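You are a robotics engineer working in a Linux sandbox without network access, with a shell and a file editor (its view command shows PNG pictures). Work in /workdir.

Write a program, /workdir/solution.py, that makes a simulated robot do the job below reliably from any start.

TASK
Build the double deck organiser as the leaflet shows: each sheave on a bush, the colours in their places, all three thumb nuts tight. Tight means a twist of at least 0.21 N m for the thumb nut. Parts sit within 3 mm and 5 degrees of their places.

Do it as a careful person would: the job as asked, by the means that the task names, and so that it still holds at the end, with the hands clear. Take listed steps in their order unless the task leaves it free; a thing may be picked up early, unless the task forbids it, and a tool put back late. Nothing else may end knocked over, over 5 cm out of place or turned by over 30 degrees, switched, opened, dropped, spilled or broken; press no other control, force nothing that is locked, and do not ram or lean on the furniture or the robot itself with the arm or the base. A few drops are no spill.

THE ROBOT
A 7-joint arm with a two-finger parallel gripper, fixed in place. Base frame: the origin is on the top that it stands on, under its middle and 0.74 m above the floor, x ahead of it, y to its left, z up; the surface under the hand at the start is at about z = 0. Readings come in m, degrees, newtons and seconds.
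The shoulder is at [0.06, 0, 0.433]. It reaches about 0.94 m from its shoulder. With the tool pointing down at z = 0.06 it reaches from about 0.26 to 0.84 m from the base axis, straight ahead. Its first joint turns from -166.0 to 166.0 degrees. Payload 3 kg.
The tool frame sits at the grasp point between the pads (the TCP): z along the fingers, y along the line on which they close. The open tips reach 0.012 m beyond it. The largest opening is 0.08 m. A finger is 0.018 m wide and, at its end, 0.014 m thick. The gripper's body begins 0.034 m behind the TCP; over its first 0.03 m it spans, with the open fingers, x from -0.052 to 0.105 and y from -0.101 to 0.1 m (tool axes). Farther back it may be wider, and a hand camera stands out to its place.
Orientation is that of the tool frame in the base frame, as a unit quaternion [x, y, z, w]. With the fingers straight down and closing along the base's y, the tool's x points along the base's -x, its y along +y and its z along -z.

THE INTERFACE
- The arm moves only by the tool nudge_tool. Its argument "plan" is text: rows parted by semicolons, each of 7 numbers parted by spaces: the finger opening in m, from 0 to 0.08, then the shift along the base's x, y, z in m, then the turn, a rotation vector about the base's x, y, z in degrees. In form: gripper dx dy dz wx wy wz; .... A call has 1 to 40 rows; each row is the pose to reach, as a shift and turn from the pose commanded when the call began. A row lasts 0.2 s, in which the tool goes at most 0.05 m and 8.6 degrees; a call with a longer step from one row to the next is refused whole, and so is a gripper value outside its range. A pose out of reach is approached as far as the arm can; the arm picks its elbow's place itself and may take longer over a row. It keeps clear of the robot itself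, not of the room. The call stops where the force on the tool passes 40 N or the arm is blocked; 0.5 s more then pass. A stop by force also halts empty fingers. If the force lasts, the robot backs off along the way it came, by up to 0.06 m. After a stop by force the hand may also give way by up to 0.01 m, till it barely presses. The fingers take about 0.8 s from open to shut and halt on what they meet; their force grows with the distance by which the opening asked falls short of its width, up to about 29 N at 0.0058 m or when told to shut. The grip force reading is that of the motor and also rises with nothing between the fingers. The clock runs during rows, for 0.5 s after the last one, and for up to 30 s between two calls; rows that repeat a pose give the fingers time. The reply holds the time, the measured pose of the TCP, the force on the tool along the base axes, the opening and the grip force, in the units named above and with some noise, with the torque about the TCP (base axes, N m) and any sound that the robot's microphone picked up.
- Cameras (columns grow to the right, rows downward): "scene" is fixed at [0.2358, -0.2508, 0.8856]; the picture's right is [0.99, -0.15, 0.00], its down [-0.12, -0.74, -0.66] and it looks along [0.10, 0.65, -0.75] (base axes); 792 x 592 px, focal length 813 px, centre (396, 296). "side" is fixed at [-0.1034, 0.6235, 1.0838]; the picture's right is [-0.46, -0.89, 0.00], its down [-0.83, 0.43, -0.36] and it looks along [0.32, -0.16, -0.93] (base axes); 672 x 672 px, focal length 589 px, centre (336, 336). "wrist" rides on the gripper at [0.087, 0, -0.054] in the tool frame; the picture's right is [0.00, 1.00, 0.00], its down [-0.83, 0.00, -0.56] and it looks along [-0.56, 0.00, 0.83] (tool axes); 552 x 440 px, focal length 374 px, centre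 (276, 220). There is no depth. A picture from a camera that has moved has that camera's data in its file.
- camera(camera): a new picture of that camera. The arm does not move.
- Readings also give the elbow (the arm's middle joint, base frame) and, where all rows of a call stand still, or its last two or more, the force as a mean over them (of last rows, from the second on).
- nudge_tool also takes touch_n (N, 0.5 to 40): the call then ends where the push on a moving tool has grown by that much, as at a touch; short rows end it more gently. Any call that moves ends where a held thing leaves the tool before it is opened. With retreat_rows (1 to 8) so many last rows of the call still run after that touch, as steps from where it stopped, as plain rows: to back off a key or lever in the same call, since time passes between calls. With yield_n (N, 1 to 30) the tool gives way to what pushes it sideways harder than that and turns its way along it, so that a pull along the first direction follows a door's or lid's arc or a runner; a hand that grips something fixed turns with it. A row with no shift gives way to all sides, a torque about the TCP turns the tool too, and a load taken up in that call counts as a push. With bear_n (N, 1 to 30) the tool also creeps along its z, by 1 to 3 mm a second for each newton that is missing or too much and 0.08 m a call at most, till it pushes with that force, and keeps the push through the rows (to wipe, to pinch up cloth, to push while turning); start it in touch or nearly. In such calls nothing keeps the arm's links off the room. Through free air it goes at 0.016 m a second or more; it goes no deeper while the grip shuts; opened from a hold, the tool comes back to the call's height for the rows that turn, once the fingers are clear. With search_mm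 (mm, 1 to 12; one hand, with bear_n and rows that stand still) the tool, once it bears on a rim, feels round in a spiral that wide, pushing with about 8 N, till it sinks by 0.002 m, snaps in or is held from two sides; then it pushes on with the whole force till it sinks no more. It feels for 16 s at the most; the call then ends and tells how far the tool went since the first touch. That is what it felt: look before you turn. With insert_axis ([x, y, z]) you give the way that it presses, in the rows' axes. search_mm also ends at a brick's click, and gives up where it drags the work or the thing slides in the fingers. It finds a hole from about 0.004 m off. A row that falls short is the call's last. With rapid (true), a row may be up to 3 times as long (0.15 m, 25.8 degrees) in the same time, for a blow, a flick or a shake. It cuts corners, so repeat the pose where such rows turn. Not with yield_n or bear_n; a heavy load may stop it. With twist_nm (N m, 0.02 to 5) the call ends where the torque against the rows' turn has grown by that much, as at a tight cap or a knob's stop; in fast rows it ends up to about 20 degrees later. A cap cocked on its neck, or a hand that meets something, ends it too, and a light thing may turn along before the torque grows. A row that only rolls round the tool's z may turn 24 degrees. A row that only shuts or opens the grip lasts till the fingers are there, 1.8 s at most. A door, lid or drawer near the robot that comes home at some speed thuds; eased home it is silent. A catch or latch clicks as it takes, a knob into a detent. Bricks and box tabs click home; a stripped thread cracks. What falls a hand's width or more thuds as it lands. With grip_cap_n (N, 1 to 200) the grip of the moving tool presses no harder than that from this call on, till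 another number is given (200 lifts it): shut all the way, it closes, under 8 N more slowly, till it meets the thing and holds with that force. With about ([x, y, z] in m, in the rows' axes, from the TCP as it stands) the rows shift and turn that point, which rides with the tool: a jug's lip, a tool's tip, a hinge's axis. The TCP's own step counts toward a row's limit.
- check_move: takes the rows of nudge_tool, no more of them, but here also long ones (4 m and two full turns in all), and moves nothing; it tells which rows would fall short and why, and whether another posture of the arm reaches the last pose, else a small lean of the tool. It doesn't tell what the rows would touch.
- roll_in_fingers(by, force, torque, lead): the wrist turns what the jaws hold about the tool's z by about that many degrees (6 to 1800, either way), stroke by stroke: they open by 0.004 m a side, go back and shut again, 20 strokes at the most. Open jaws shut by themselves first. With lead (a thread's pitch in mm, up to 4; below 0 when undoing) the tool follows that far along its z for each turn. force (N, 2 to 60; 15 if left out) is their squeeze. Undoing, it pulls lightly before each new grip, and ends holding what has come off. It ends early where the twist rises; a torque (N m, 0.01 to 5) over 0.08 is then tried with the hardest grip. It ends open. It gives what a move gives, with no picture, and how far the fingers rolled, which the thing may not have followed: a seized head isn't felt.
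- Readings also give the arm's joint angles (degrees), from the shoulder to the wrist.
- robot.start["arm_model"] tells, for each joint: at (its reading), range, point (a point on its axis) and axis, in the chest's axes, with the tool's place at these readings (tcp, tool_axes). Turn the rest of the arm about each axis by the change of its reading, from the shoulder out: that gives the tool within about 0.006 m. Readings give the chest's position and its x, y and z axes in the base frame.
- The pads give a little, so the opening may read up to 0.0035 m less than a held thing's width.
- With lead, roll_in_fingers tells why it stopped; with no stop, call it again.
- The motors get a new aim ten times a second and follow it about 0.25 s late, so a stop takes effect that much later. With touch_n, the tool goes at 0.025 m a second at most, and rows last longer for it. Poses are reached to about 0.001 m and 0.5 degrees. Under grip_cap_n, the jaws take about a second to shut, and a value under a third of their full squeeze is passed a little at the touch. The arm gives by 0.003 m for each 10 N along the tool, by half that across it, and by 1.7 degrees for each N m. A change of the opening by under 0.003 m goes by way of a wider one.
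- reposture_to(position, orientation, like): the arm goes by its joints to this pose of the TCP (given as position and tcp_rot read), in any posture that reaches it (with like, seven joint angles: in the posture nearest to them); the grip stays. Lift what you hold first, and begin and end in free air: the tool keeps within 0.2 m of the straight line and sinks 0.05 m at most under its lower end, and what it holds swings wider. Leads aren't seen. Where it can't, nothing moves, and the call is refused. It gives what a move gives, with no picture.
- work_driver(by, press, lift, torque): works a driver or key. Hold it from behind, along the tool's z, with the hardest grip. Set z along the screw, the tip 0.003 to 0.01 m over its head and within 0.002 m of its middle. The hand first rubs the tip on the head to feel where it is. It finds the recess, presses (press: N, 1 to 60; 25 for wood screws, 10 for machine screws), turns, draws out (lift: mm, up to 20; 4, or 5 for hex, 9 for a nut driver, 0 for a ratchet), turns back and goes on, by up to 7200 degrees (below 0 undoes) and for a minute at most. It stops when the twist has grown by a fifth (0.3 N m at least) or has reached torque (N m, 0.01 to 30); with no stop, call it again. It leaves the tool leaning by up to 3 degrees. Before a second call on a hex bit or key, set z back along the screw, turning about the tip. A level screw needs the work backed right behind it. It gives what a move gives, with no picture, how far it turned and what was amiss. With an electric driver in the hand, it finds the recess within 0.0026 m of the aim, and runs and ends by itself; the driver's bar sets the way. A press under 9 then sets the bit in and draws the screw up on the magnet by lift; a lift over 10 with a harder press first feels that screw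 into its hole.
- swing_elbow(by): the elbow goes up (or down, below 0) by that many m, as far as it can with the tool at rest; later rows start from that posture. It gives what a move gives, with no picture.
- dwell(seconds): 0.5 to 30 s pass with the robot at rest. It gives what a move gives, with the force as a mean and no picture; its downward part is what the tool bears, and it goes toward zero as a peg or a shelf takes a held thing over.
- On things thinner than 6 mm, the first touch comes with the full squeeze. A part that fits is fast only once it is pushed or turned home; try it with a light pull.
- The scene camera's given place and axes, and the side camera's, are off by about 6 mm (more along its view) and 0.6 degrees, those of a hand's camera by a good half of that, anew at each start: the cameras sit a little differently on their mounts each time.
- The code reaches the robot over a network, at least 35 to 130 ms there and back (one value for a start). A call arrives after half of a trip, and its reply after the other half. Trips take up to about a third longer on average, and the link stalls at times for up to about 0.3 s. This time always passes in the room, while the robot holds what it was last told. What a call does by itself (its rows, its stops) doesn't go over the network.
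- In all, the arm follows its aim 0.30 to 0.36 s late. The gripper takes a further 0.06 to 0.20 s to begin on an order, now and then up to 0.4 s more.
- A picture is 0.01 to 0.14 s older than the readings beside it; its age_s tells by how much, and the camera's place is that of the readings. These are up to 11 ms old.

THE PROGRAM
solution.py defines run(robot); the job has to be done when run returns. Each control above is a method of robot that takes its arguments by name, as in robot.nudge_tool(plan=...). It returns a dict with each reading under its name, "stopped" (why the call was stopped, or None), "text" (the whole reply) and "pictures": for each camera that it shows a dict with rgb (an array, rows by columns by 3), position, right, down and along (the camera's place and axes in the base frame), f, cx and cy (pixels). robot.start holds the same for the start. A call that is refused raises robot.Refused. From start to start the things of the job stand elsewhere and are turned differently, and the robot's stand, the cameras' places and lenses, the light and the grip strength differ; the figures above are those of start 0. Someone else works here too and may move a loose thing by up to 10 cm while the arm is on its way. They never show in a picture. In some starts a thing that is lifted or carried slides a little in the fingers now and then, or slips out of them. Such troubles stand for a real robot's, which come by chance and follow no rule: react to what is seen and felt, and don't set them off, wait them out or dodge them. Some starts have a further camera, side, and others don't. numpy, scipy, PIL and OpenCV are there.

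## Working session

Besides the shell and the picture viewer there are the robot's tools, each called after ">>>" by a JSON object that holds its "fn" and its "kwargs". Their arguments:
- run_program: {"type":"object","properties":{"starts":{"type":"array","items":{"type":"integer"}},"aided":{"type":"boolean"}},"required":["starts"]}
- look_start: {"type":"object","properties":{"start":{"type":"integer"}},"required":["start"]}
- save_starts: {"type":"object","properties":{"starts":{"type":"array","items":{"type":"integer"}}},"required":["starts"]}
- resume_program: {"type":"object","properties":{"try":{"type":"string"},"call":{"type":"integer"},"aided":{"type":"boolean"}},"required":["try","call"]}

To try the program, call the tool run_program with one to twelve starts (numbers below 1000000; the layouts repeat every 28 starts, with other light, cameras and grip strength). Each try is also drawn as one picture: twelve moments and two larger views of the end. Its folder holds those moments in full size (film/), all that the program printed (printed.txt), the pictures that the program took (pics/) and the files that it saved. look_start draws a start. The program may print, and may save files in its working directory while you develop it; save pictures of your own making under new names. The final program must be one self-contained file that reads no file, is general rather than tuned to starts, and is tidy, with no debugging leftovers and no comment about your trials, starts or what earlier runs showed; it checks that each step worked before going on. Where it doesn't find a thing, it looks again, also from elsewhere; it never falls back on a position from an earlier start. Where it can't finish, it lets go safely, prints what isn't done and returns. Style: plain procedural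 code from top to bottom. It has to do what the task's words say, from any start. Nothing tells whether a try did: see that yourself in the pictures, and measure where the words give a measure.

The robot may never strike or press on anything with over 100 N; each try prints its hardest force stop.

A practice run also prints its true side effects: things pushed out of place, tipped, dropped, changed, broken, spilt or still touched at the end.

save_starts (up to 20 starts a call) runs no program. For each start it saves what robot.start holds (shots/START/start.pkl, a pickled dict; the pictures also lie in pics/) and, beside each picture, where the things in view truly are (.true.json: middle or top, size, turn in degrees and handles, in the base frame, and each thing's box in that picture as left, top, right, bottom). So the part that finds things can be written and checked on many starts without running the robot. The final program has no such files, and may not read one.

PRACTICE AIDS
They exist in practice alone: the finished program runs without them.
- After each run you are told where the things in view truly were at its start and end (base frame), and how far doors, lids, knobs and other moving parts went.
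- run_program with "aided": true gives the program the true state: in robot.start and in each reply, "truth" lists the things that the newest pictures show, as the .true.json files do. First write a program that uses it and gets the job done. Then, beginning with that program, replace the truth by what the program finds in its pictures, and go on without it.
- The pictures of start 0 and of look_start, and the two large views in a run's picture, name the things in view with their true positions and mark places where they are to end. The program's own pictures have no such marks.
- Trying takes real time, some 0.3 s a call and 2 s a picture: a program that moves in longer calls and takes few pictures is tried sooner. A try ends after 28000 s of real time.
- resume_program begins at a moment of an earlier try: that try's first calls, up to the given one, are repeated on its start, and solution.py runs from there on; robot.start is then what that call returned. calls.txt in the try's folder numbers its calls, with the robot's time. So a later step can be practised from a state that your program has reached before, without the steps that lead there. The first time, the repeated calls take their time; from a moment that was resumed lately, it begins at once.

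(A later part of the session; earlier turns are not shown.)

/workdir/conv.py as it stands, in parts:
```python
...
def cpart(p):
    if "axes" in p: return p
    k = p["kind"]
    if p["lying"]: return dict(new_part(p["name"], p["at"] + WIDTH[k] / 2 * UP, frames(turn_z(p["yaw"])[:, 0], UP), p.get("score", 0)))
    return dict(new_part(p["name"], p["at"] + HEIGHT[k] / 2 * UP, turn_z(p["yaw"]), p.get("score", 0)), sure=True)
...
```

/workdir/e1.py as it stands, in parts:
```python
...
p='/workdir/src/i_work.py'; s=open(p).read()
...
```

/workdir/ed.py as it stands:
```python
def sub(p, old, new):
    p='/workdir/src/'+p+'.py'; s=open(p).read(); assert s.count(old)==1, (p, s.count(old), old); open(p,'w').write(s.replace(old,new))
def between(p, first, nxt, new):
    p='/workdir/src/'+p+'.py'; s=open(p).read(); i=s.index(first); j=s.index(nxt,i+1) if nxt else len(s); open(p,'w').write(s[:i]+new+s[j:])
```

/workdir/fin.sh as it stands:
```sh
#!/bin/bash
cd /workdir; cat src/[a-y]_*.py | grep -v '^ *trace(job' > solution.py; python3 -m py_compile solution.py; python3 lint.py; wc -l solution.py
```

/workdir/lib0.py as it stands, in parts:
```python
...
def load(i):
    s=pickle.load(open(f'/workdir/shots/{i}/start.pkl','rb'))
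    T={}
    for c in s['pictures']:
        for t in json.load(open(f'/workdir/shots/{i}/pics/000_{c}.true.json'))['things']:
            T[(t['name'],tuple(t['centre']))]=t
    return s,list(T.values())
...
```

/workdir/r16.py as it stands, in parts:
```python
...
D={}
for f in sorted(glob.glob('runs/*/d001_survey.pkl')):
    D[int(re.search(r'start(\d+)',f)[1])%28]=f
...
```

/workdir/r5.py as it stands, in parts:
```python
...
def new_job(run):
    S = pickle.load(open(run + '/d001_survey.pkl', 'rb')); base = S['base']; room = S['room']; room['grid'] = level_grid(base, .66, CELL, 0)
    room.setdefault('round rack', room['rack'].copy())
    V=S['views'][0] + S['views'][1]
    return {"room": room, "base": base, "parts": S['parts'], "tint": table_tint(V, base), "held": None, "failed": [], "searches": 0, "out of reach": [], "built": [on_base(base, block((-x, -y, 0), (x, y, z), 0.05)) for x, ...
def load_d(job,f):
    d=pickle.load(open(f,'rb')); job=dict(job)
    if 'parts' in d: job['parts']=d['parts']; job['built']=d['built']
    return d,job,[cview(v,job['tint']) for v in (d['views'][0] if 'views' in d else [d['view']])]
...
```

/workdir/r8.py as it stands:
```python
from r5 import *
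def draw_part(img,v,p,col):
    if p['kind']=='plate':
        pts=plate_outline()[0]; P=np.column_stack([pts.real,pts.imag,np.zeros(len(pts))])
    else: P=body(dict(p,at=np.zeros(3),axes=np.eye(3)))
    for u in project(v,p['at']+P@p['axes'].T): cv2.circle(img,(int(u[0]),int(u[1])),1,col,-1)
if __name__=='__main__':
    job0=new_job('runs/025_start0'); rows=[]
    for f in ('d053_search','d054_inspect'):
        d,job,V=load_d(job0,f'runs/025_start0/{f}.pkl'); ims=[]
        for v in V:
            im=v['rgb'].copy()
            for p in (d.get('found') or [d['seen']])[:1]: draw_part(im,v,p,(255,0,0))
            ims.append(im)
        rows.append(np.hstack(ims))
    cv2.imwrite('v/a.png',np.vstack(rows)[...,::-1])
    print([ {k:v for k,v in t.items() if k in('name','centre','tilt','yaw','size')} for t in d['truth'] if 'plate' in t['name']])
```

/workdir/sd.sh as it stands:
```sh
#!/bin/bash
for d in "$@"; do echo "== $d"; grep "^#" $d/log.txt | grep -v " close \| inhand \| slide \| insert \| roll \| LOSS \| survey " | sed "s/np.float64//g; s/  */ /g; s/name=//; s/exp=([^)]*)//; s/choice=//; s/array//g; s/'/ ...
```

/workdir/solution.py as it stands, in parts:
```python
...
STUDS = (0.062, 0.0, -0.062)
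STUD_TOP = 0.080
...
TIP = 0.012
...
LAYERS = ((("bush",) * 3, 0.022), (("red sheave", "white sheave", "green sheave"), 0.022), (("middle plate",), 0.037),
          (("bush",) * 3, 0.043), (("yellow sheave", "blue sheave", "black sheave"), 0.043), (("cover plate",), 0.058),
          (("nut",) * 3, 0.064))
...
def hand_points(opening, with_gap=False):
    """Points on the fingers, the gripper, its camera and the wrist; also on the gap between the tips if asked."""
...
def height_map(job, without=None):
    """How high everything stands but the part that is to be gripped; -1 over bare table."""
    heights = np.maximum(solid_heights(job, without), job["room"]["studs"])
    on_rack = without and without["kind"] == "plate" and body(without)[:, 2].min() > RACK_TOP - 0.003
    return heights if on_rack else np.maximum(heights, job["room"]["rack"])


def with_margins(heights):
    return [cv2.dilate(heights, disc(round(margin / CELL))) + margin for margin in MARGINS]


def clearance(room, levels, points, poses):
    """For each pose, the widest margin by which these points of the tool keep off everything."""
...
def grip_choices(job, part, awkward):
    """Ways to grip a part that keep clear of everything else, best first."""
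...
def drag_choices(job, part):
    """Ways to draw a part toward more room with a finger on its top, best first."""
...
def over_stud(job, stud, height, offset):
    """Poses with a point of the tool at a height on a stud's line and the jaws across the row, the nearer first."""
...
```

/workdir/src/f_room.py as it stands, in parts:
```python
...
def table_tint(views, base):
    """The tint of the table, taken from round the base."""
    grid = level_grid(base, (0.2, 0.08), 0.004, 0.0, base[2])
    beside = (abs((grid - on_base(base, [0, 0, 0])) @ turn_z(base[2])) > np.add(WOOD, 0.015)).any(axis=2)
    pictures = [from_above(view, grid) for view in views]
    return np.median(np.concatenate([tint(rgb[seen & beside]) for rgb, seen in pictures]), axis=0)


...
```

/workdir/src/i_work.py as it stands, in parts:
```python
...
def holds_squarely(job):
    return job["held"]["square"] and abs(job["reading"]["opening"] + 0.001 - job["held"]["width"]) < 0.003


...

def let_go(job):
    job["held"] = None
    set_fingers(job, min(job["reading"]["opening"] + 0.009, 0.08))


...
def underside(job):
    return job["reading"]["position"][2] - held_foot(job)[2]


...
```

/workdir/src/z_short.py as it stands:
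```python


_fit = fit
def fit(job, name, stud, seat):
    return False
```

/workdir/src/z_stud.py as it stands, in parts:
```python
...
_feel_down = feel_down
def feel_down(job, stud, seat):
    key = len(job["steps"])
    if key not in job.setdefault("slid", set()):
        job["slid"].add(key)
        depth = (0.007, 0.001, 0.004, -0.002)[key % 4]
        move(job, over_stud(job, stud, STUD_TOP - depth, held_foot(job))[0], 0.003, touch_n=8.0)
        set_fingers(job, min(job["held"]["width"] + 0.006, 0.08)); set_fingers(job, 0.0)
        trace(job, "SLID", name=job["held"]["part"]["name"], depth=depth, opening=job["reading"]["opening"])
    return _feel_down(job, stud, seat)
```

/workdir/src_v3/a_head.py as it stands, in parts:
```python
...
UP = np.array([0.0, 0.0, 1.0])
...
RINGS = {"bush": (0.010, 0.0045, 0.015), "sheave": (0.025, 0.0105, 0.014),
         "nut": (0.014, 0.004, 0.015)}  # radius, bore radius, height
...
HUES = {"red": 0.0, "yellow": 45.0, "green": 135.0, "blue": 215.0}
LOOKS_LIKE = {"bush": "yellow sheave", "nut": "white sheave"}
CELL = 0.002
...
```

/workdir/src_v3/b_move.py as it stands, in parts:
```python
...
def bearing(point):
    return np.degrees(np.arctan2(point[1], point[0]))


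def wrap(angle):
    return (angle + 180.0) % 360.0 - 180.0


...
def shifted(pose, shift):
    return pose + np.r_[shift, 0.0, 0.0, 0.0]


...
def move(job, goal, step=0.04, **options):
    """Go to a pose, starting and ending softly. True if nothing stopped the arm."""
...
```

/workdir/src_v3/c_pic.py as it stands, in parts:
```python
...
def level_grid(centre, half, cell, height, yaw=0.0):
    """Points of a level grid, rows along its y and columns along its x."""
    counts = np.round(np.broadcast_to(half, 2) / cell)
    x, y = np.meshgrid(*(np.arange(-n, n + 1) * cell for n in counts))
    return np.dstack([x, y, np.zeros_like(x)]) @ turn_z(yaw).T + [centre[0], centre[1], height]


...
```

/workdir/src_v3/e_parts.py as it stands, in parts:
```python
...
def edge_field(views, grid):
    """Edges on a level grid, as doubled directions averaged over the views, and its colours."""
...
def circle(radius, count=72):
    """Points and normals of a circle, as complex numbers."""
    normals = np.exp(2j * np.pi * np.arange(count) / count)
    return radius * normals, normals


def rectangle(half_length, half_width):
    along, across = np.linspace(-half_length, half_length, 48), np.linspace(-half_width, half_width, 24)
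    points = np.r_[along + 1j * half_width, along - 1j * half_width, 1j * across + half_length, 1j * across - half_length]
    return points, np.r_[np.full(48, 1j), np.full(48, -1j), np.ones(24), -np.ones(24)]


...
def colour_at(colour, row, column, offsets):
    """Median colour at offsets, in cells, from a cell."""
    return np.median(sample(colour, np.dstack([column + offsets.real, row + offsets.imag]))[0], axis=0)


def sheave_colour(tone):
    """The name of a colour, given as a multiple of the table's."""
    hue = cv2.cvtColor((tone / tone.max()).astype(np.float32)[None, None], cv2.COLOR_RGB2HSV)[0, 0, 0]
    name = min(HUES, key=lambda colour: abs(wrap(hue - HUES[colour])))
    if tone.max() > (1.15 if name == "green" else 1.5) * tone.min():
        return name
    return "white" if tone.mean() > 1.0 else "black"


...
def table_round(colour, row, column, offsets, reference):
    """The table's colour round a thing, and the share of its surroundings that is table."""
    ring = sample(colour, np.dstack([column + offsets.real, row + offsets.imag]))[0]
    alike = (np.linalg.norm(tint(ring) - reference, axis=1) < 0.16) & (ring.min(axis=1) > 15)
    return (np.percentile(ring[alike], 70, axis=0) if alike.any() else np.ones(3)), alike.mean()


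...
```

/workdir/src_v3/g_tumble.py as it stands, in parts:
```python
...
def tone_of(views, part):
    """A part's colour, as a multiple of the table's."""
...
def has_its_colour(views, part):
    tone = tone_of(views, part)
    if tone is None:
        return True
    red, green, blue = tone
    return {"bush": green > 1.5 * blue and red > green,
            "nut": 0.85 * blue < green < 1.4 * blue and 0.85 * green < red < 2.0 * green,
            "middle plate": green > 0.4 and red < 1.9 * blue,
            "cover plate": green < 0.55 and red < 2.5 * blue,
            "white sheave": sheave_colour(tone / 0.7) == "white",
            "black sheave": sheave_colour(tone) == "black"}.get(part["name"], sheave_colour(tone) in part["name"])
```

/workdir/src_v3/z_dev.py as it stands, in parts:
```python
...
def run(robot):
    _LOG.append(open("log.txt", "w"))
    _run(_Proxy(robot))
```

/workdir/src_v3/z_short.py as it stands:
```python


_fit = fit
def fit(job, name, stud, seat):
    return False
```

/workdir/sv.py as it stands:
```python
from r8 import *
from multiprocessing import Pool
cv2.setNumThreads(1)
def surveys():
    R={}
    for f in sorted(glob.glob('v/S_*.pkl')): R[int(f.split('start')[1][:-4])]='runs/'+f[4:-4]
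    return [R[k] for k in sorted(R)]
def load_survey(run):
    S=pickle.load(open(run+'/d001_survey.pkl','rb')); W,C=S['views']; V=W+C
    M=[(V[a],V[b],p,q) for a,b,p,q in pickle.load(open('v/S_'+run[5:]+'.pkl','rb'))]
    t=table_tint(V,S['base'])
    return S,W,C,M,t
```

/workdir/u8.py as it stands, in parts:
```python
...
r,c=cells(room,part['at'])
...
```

```bash
cd /workdir; cat > /tmp/e.py <<'EOF'
import sys; sys.path.insert(0,'/workdir')
from ed import *
sub("i_work",'''        let_go(job)
        return True
    return holds_squarely(job) and underside(job) < on
''','''        let_go(job)
        return True
    return holds_squarely(job) and (underside(job) < on or kind == "nut" and resists_pull(job))
''')
sub("i_work",'''def feel_down(job''','''def resists_pull(job):
    return not move(job, shifted(job["pose"], 0.008 * UP), 0.002, touch_n=8.0) and holds_squarely(job)


def feel_down(job''')
EOF
python3 /tmp/e.py; ./fin.sh
cat > r38.py <<'EOF'
from sv import *
def one(run):
    out=[]
    try: job0=new_job(run)
    except Exception as e: return out
    for f in sorted(glob.glob(run+'/d*_close.pkl')):
        d,job,V=load_d(job0,f); p=d['seen']
        if 'axes' not in p or not d.get('truth'): continue
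        T=[t for t in d['truth'] if t['name']==KEY.get(p['name'],p['name'])]
        ok=any(np.linalg.norm(np.array(t['centre'])-p['at'])<.003 for t in T)
        if ok: out.append((run,p['name'],p['score'],tone_of(V,p),has_its_colour(V,p)))
    return out
with Pool(2) as P: R=sum(P.map(one,sorted(glob.glob('runs/02[1-9]_*')+glob.glob('runs/03*')),1),[])
pickle.dump(R,open('v/tones.pkl','wb'))
print(len({r[0] for r in R}),'runs')
for n in sorted({r[1] for r in R}):
    Q=[r for r in R if r[1]==n and r[3] is not None]; T=np.array([r[3] for r in Q]); S=np.array([r[2] for r in Q])
    f=lambda x: '%.2f/%.2f/%.2f'%tuple(np.percentile(x,[0,50,100]))
    hue=cv2.cvtColor((T/T.max(1,keepdims=True)).astype(np.float32)[None],cv2.COLOR_RGB2HSV)[0,:,0]
    print(n,len(Q),'fail',sum(not r[4] for r in Q),'low',(S<.55).sum(),'g',f(T[:,1]),'r/g',f(T[:,0]/T[:,1]),'g/b',f(T[:,1]/T[:,2]),'r/b',f(T[:,0]/T[:,2]),'sat',f(T.max(1)/T.min(1)),'hue',f(hue))
EOF
time python3 r38.py
```

```text
unused top []
long []
words []
2061 solution.py
58 runs
black sheave 45 fail 2 low 2 g 0.13/0.29/0.49 r/g 1.01/1.18/1.53 g/b 0.91/0.99/1.06 r/b 0.92/1.16/1.58 sat 1.10/1.18/1.58 hue 0.23/348.45/359.50
blue sheave 46 fail 2 low 0 g 0.24/0.50/0.71 r/g 0.59/0.67/0.92 g/b 0.52/0.56/0.78 r/b 0.32/0.37/0.72 sat 1.40/2.67/3.16 hue 220.37/222.26/230.99
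bush 304 fail 0 low 0 g 0.31/0.44/0.64 r/g 1.31/1.59/2.28 g/b 1.88/2.79/7.31 r/b 2.49/4.46/14.22 sat 2.49/4.46/14.22 hue 21.93/31.41/39.02
cover plate 45 fail 0 low 0 g 0.07/0.12/0.15 r/g 1.19/1.47/1.96 g/b 0.92/1.03/1.19 r/b 1.17/1.53/2.20 sat 1.19/1.54/2.20 hue 0.46/4.42/359.18
green sheave 53 fail 0 low 0 g 0.39/0.70/2.28 r/g 0.48/0.60/0.80 g/b 1.23/1.52/1.71 r/b 0.78/0.91/1.18 sat 1.24/1.67/2.10 hue 102.62/129.73/137.19
middle plate 55 fail 0 low 0 g 0.53/0.73/0.89 r/g 1.20/1.27/1.54 g/b 0.99/1.03/1.10 r/b 1.19/1.30/1.66 sat 1.20/1.30/1.66 hue 0.99/6.87/359.27
nut 85 fail 2 low 18 g 0.51/0.64/1.71 r/g 0.98/1.55/1.85 g/b 0.90/1.15/1.52 r/b 0.88/1.77/2.73 sat 1.06/1.77/2.73 hue 0.17/13.39/359.67
red sheave 53 fail 0 low 0 g 0.21/0.30/0.43 r/g 2.87/3.75/4.84 g/b 1.07/1.18/1.42 r/b 3.06/4.41/6.48 sat 3.06/4.41/6.48 hue 1.93/3.11/4.67
white sheave 53 fail 0 low 0 g 0.80/1.31/1.53 r/g 1.05/1.09/1.16 g/b 0.99/1.01/1.06 r/b 1.05/1.10/1.22 sat 1.05/1.10/1.22 hue 0.05/6.60/359.28
yellow sheave 47 fail 0 low 0 g 0.76/1.06/1.24 r/g 1.23/1.34/1.42 g/b 1.98/4.21/17.29 r/b 2.51/5.72/22.83 sat 2.51/5.72/22.83 hue 37.84/41.27/44.76
real	0m23.151s
user	0m40.462s
sys	0m1.964s
```

```bash
cd /workdir; cat > r39.py <<'EOF'
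from sv import *
def one(f):
    S=pickle.load(open(f,'rb')); W,C=S['views']; t=table_tint(W+C,S['base']); out=[]
    n=int(f.split('start')[1].split('/')[0])
    for p in S.get('parts') or []:
        if 'axes' not in p: p=cpart(p)
        if p['kind']=='plate':
            cell=.002; grid=level_grid(p['at'],.14,cell,p['at'][2]+.0027); field,colour=edge_field(W,grid); r=c=len(grid)//2
            turn=np.exp(1j*np.radians(bearing(p['axes'][:,0])))/cell
            table,share=table_round(colour,r,c,rectangle(.11,.04)[0]*turn,t); tone=colour_at(colour,r,c,rectangle(.085,.012)[0]*turn)/table
        else:
            cell=.001; grid=level_grid(p['at'],.05,cell,.0138); field,colour=edge_field(W,grid); r=c=len(grid)//2
            radius,bore,h=RINGS[p['kind']]
            table,share=table_round(colour,r,c,circle((radius+.014)/cell)[0],t); tone=(colour_at(colour,r,c,circle((radius+bore)/2/cell)[0])+1)/table
        out.append((n,p['name'],p['score'],tone,share))
    return out
F={}
for f in sorted(glob.glob('runs/*/d001_survey.pkl')): F[int(f.split('start')[1].split('/')[0])]=f
with Pool(2) as P: RR=P.map(one,list(F.values()),1)
print([(r[0][0],len(r)) for r in RR if r and len(r)!=17], sum(len(r)>0 for r in RR)); R=sum(RR,[])
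for n in sorted({r[1] for r in R}):
    Q=[r for r in R if r[1]==n]; T=np.array([r[3] for r in Q]); S=np.array([r[2] for r in Q])
    f=lambda x: '%.2f/%.2f/%.2f'%tuple(np.percentile(x,[0,50,100]))
    hue=cv2.cvtColor((T/T.max(1,keepdims=True)).astype(np.float32)[None],cv2.COLOR_RGB2HSV)[0,:,0]
    print(n,len(Q),'score',f(S),'share',f([r[4] for r in Q]),'mean',f(T.mean(1)),'g/b',f(T[:,1]/T[:,2]),'sat',f(T.max(1)/T.min(1)),'hue',f(wrap(hue)))
EOF
time python3 r39.py
```

```text
[(212, 16)] 43
black sheave 43 score 0.67/0.74/0.81 share 0.90/1.00/1.00 mean 0.35/0.52/0.62 g/b 0.94/0.96/0.99 sat 1.07/1.09/1.17 hue -78.21/-25.06/-2.98
blue sheave 43 score 0.75/0.83/0.86 share 0.76/1.00/1.00 mean 0.63/0.74/0.86 g/b 0.60/0.64/0.71 sat 1.56/1.92/2.29 hue -137.63/-134.89/-131.06
bush 257 score 0.58/0.82/0.92 share 0.62/1.00/1.00 mean 0.47/0.75/1.42 g/b 1.41/1.84/2.60 sat 1.60/2.73/4.65 hue 23.76/29.83/44.86
cover plate 43 score 0.61/0.67/0.69 share 0.79/0.81/0.81 mean 0.29/0.37/0.46 g/b 0.89/0.91/0.96 sat 1.08/1.11/1.13 hue -104.28/-82.82/-26.17
green sheave 43 score 0.67/0.77/0.84 share 0.82/1.00/1.00 mean 0.56/0.68/0.76 g/b 1.22/1.32/1.43 sat 1.27/1.42/1.55 hue 126.56/130.06/133.53
middle plate 43 score 0.81/0.87/0.90 share 0.78/0.81/0.81 mean 1.31/1.50/1.77 g/b 0.89/0.95/0.98 sat 1.05/1.07/1.12 hue -117.34/-60.33/-15.18
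nut 129 score 0.54/0.70/0.94 share 0.65/1.00/1.00 mean 0.72/0.99/1.51 g/b 0.93/1.01/1.14 sat 1.06/1.23/1.67 hue -107.03/1.18/12.03
red sheave 43 score 0.80/0.87/0.90 share 0.79/1.00/1.00 mean 0.63/0.75/0.82 g/b 1.00/1.03/1.12 sat 2.00/2.39/3.44 hue -0.00/1.26/2.84
white sheave 43 score 0.88/0.93/0.95 share 0.74/0.89/1.00 mean 1.24/1.40/1.51 g/b 0.90/0.99/1.01 sat 1.03/1.06/1.11 hue -118.58/-9.77/7.91
yellow sheave 43 score 0.87/0.91/0.93 share 0.81/1.00/1.00 mean 1.00/1.04/1.12 g/b 1.86/2.35/3.00 sat 2.10/3.01/3.79 hue 38.93/41.53/47.82
real	0m6.189s
user	0m10.076s
sys	0m1.589s
```

```bash
cd /workdir; cat > /tmp/e.py <<'EOF'
import sys; sys.path.insert(0,'/workdir')
from ed import *
sub("a_head",'''LOOKS_LIKE =''','''VIVIDNESS = {"red": 1.75, "yellow": 1.6, "green": 1.15, "blue": 1.33}  # least ratio of strongest to weakest channel
LOOKS_LIKE =''')
sub("e_parts",'''(1.15 if name == "green" else 1.5) * tone.min()''','''VIVIDNESS[name] * tone.min()''')
sub("g_tumble",'''green < 1.4 * blue and 0.85 * green < red < 2.0 * green''','''green < 1.6 * blue and 0.85 * green < red < 2.1 * green''')
EOF
python3 /tmp/e.py; ./fin.sh; python3 r38.py | cut -c1-40; for r in runs/036*; do echo $r $(grep -c ' search ' $r/log.txt) $(grep -c ' inspect ' $r/log.txt) $(grep -c ' catch ' $r/log.txt) $(grep -c ' drag ' $r/log.txt) $(grep -c ' setdown ' $r/log.txt); done; W=150 ./sd.sh runs/036_start212 | grep -v 'feel\|twist\|grip'
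```

```text
unused top []
long []
words []
2062 solution.py
58 runs
black sheave 45 fail 0 low 2 g 0.13/0.29
blue sheave 46 fail 0 low 0 g 0.24/0.50/
bush 304 fail 0 low 0 g 0.31/0.44/0.64 r
cover plate 45 fail 0 low 0 g 0.07/0.12/
green sheave 53 fail 0 low 0 g 0.39/0.70
middle plate 55 fail 0 low 0 g 0.53/0.73
nut 85 fail 0 low 18 g 0.51/0.64/1.71 r/
red sheave 53 fail 0 low 0 g 0.21/0.30/0
white sheave 53 fail 0 low 0 g 0.80/1.31
yellow sheave 47 fail 0 low 0 g 0.76/1.0
runs/036_start200 3 9 0 1 4
runs/036_start202 0 3 1 0 2
runs/036_start209 9 16 0 0 2
runs/036_start212 1 3 0 0 2
runs/036_start213 0 1 4 0 0
runs/036_start214 0 2 1 0 1
runs/036_start215 2 5 0 0 1
runs/036_start216 1 5 0 0 2
runs/036_start217 0 0 0 0 0
runs/036_start218 1 2 1 0 0
== runs/036_start212
#29 setdown {(-0.158), ([ 0.402, -0.068, 0.019, 40. , 0. , 18. ])} lean=18
#30 inspect white sheave n=3  seen=(0.4009,-0.0689,0.0070 t0 s0.98 err[0 0 0] T0)
#60 search bush place=[0.565 0.035 0.088] (0.3597,0.0196,0.0075 t0 s0.79 err[-1 0 -1] T0)
#61 inspect bush n=3  seen=(0.3604,0.0191,0.0075 t0 s0.95 err[-1 -1 -1] T0)
#105 setdown {(-0.616), ([ 0.384, -0.002, 0.018, 50. , 0. , -12. ])} lean=-12
#106 inspect nut n=3  seen=(0.3849,0.0002,0.0075 t0 s0.61 err[ 0 0 -1] T0)
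```

```bash
cd /workdir; cat src/[a-y]_*.py src/z_dev.py src/z_short.py > solution.py; python3 -m py_compile solution.py
cat > r40.py <<'EOF'
from sv import *
import collections
NEED=collections.Counter(n for names,_ in LAYERS for n in names)
def one(run):
    job=new_job(run); S=pickle.load(open(run+'/d001_survey.pkl','rb')); have=collections.Counter(p['name'] for p in job['parts'])
    miss=[t['name'] for t in S['truth'] or [] if not any(KEY.get(p['name'],p['name'])==t['name'] and np.linalg.norm(p['at']-t['centre'])<.003 for p in job['parts'])]
    L=with_margins(height_map(job)); m=[clearance(job['room'],L,hand_points(.064),np.array(over_stud(job,s,STUD_TOP+.018,TIP*UP))).tolist() for s in STUDS]
    none=[(p['name'],np.round(p['at'][:2],3).tolist(),len(drag_choices(job,p))) for p in job['parts'] if not grip_choices(job,p,False) and not grip_choices(job,p,True)]
    H=height_map(job); im=cv2.applyColorMap(np.uint8(255*(H/.3).clip(0,1)),cv2.COLORMAP_JET); im[H<0]=255; im[(H<0)&~job['room']['bare']]=190
    im=cv2.resize(im[::-1],(320,320),interpolation=cv2.INTER_AREA); cv2.putText(im,run.split('start')[1],(4,20),0,.6,(0,255,0),2)
    return f"{run} views {[len(v) for v in S['views']]} sup {S['support']} lack {dict(NEED-have)} extra {dict(have-NEED)} off {miss} studs {np.max(m,axis=1)} nogrip {none}",im
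with Pool(2) as P: R=P.map(one,sys.argv[1:],1)
for r in R: print(r[0])
I=[r[1] for r in R]; I+=[I[0]*0]*(-len(I)%6); cv2.imwrite('v/a.png',np.vstack([np.hstack(I[k:k+6]) for k in range(0,len(I),6)]))
EOF
```

```text
(no output)
```

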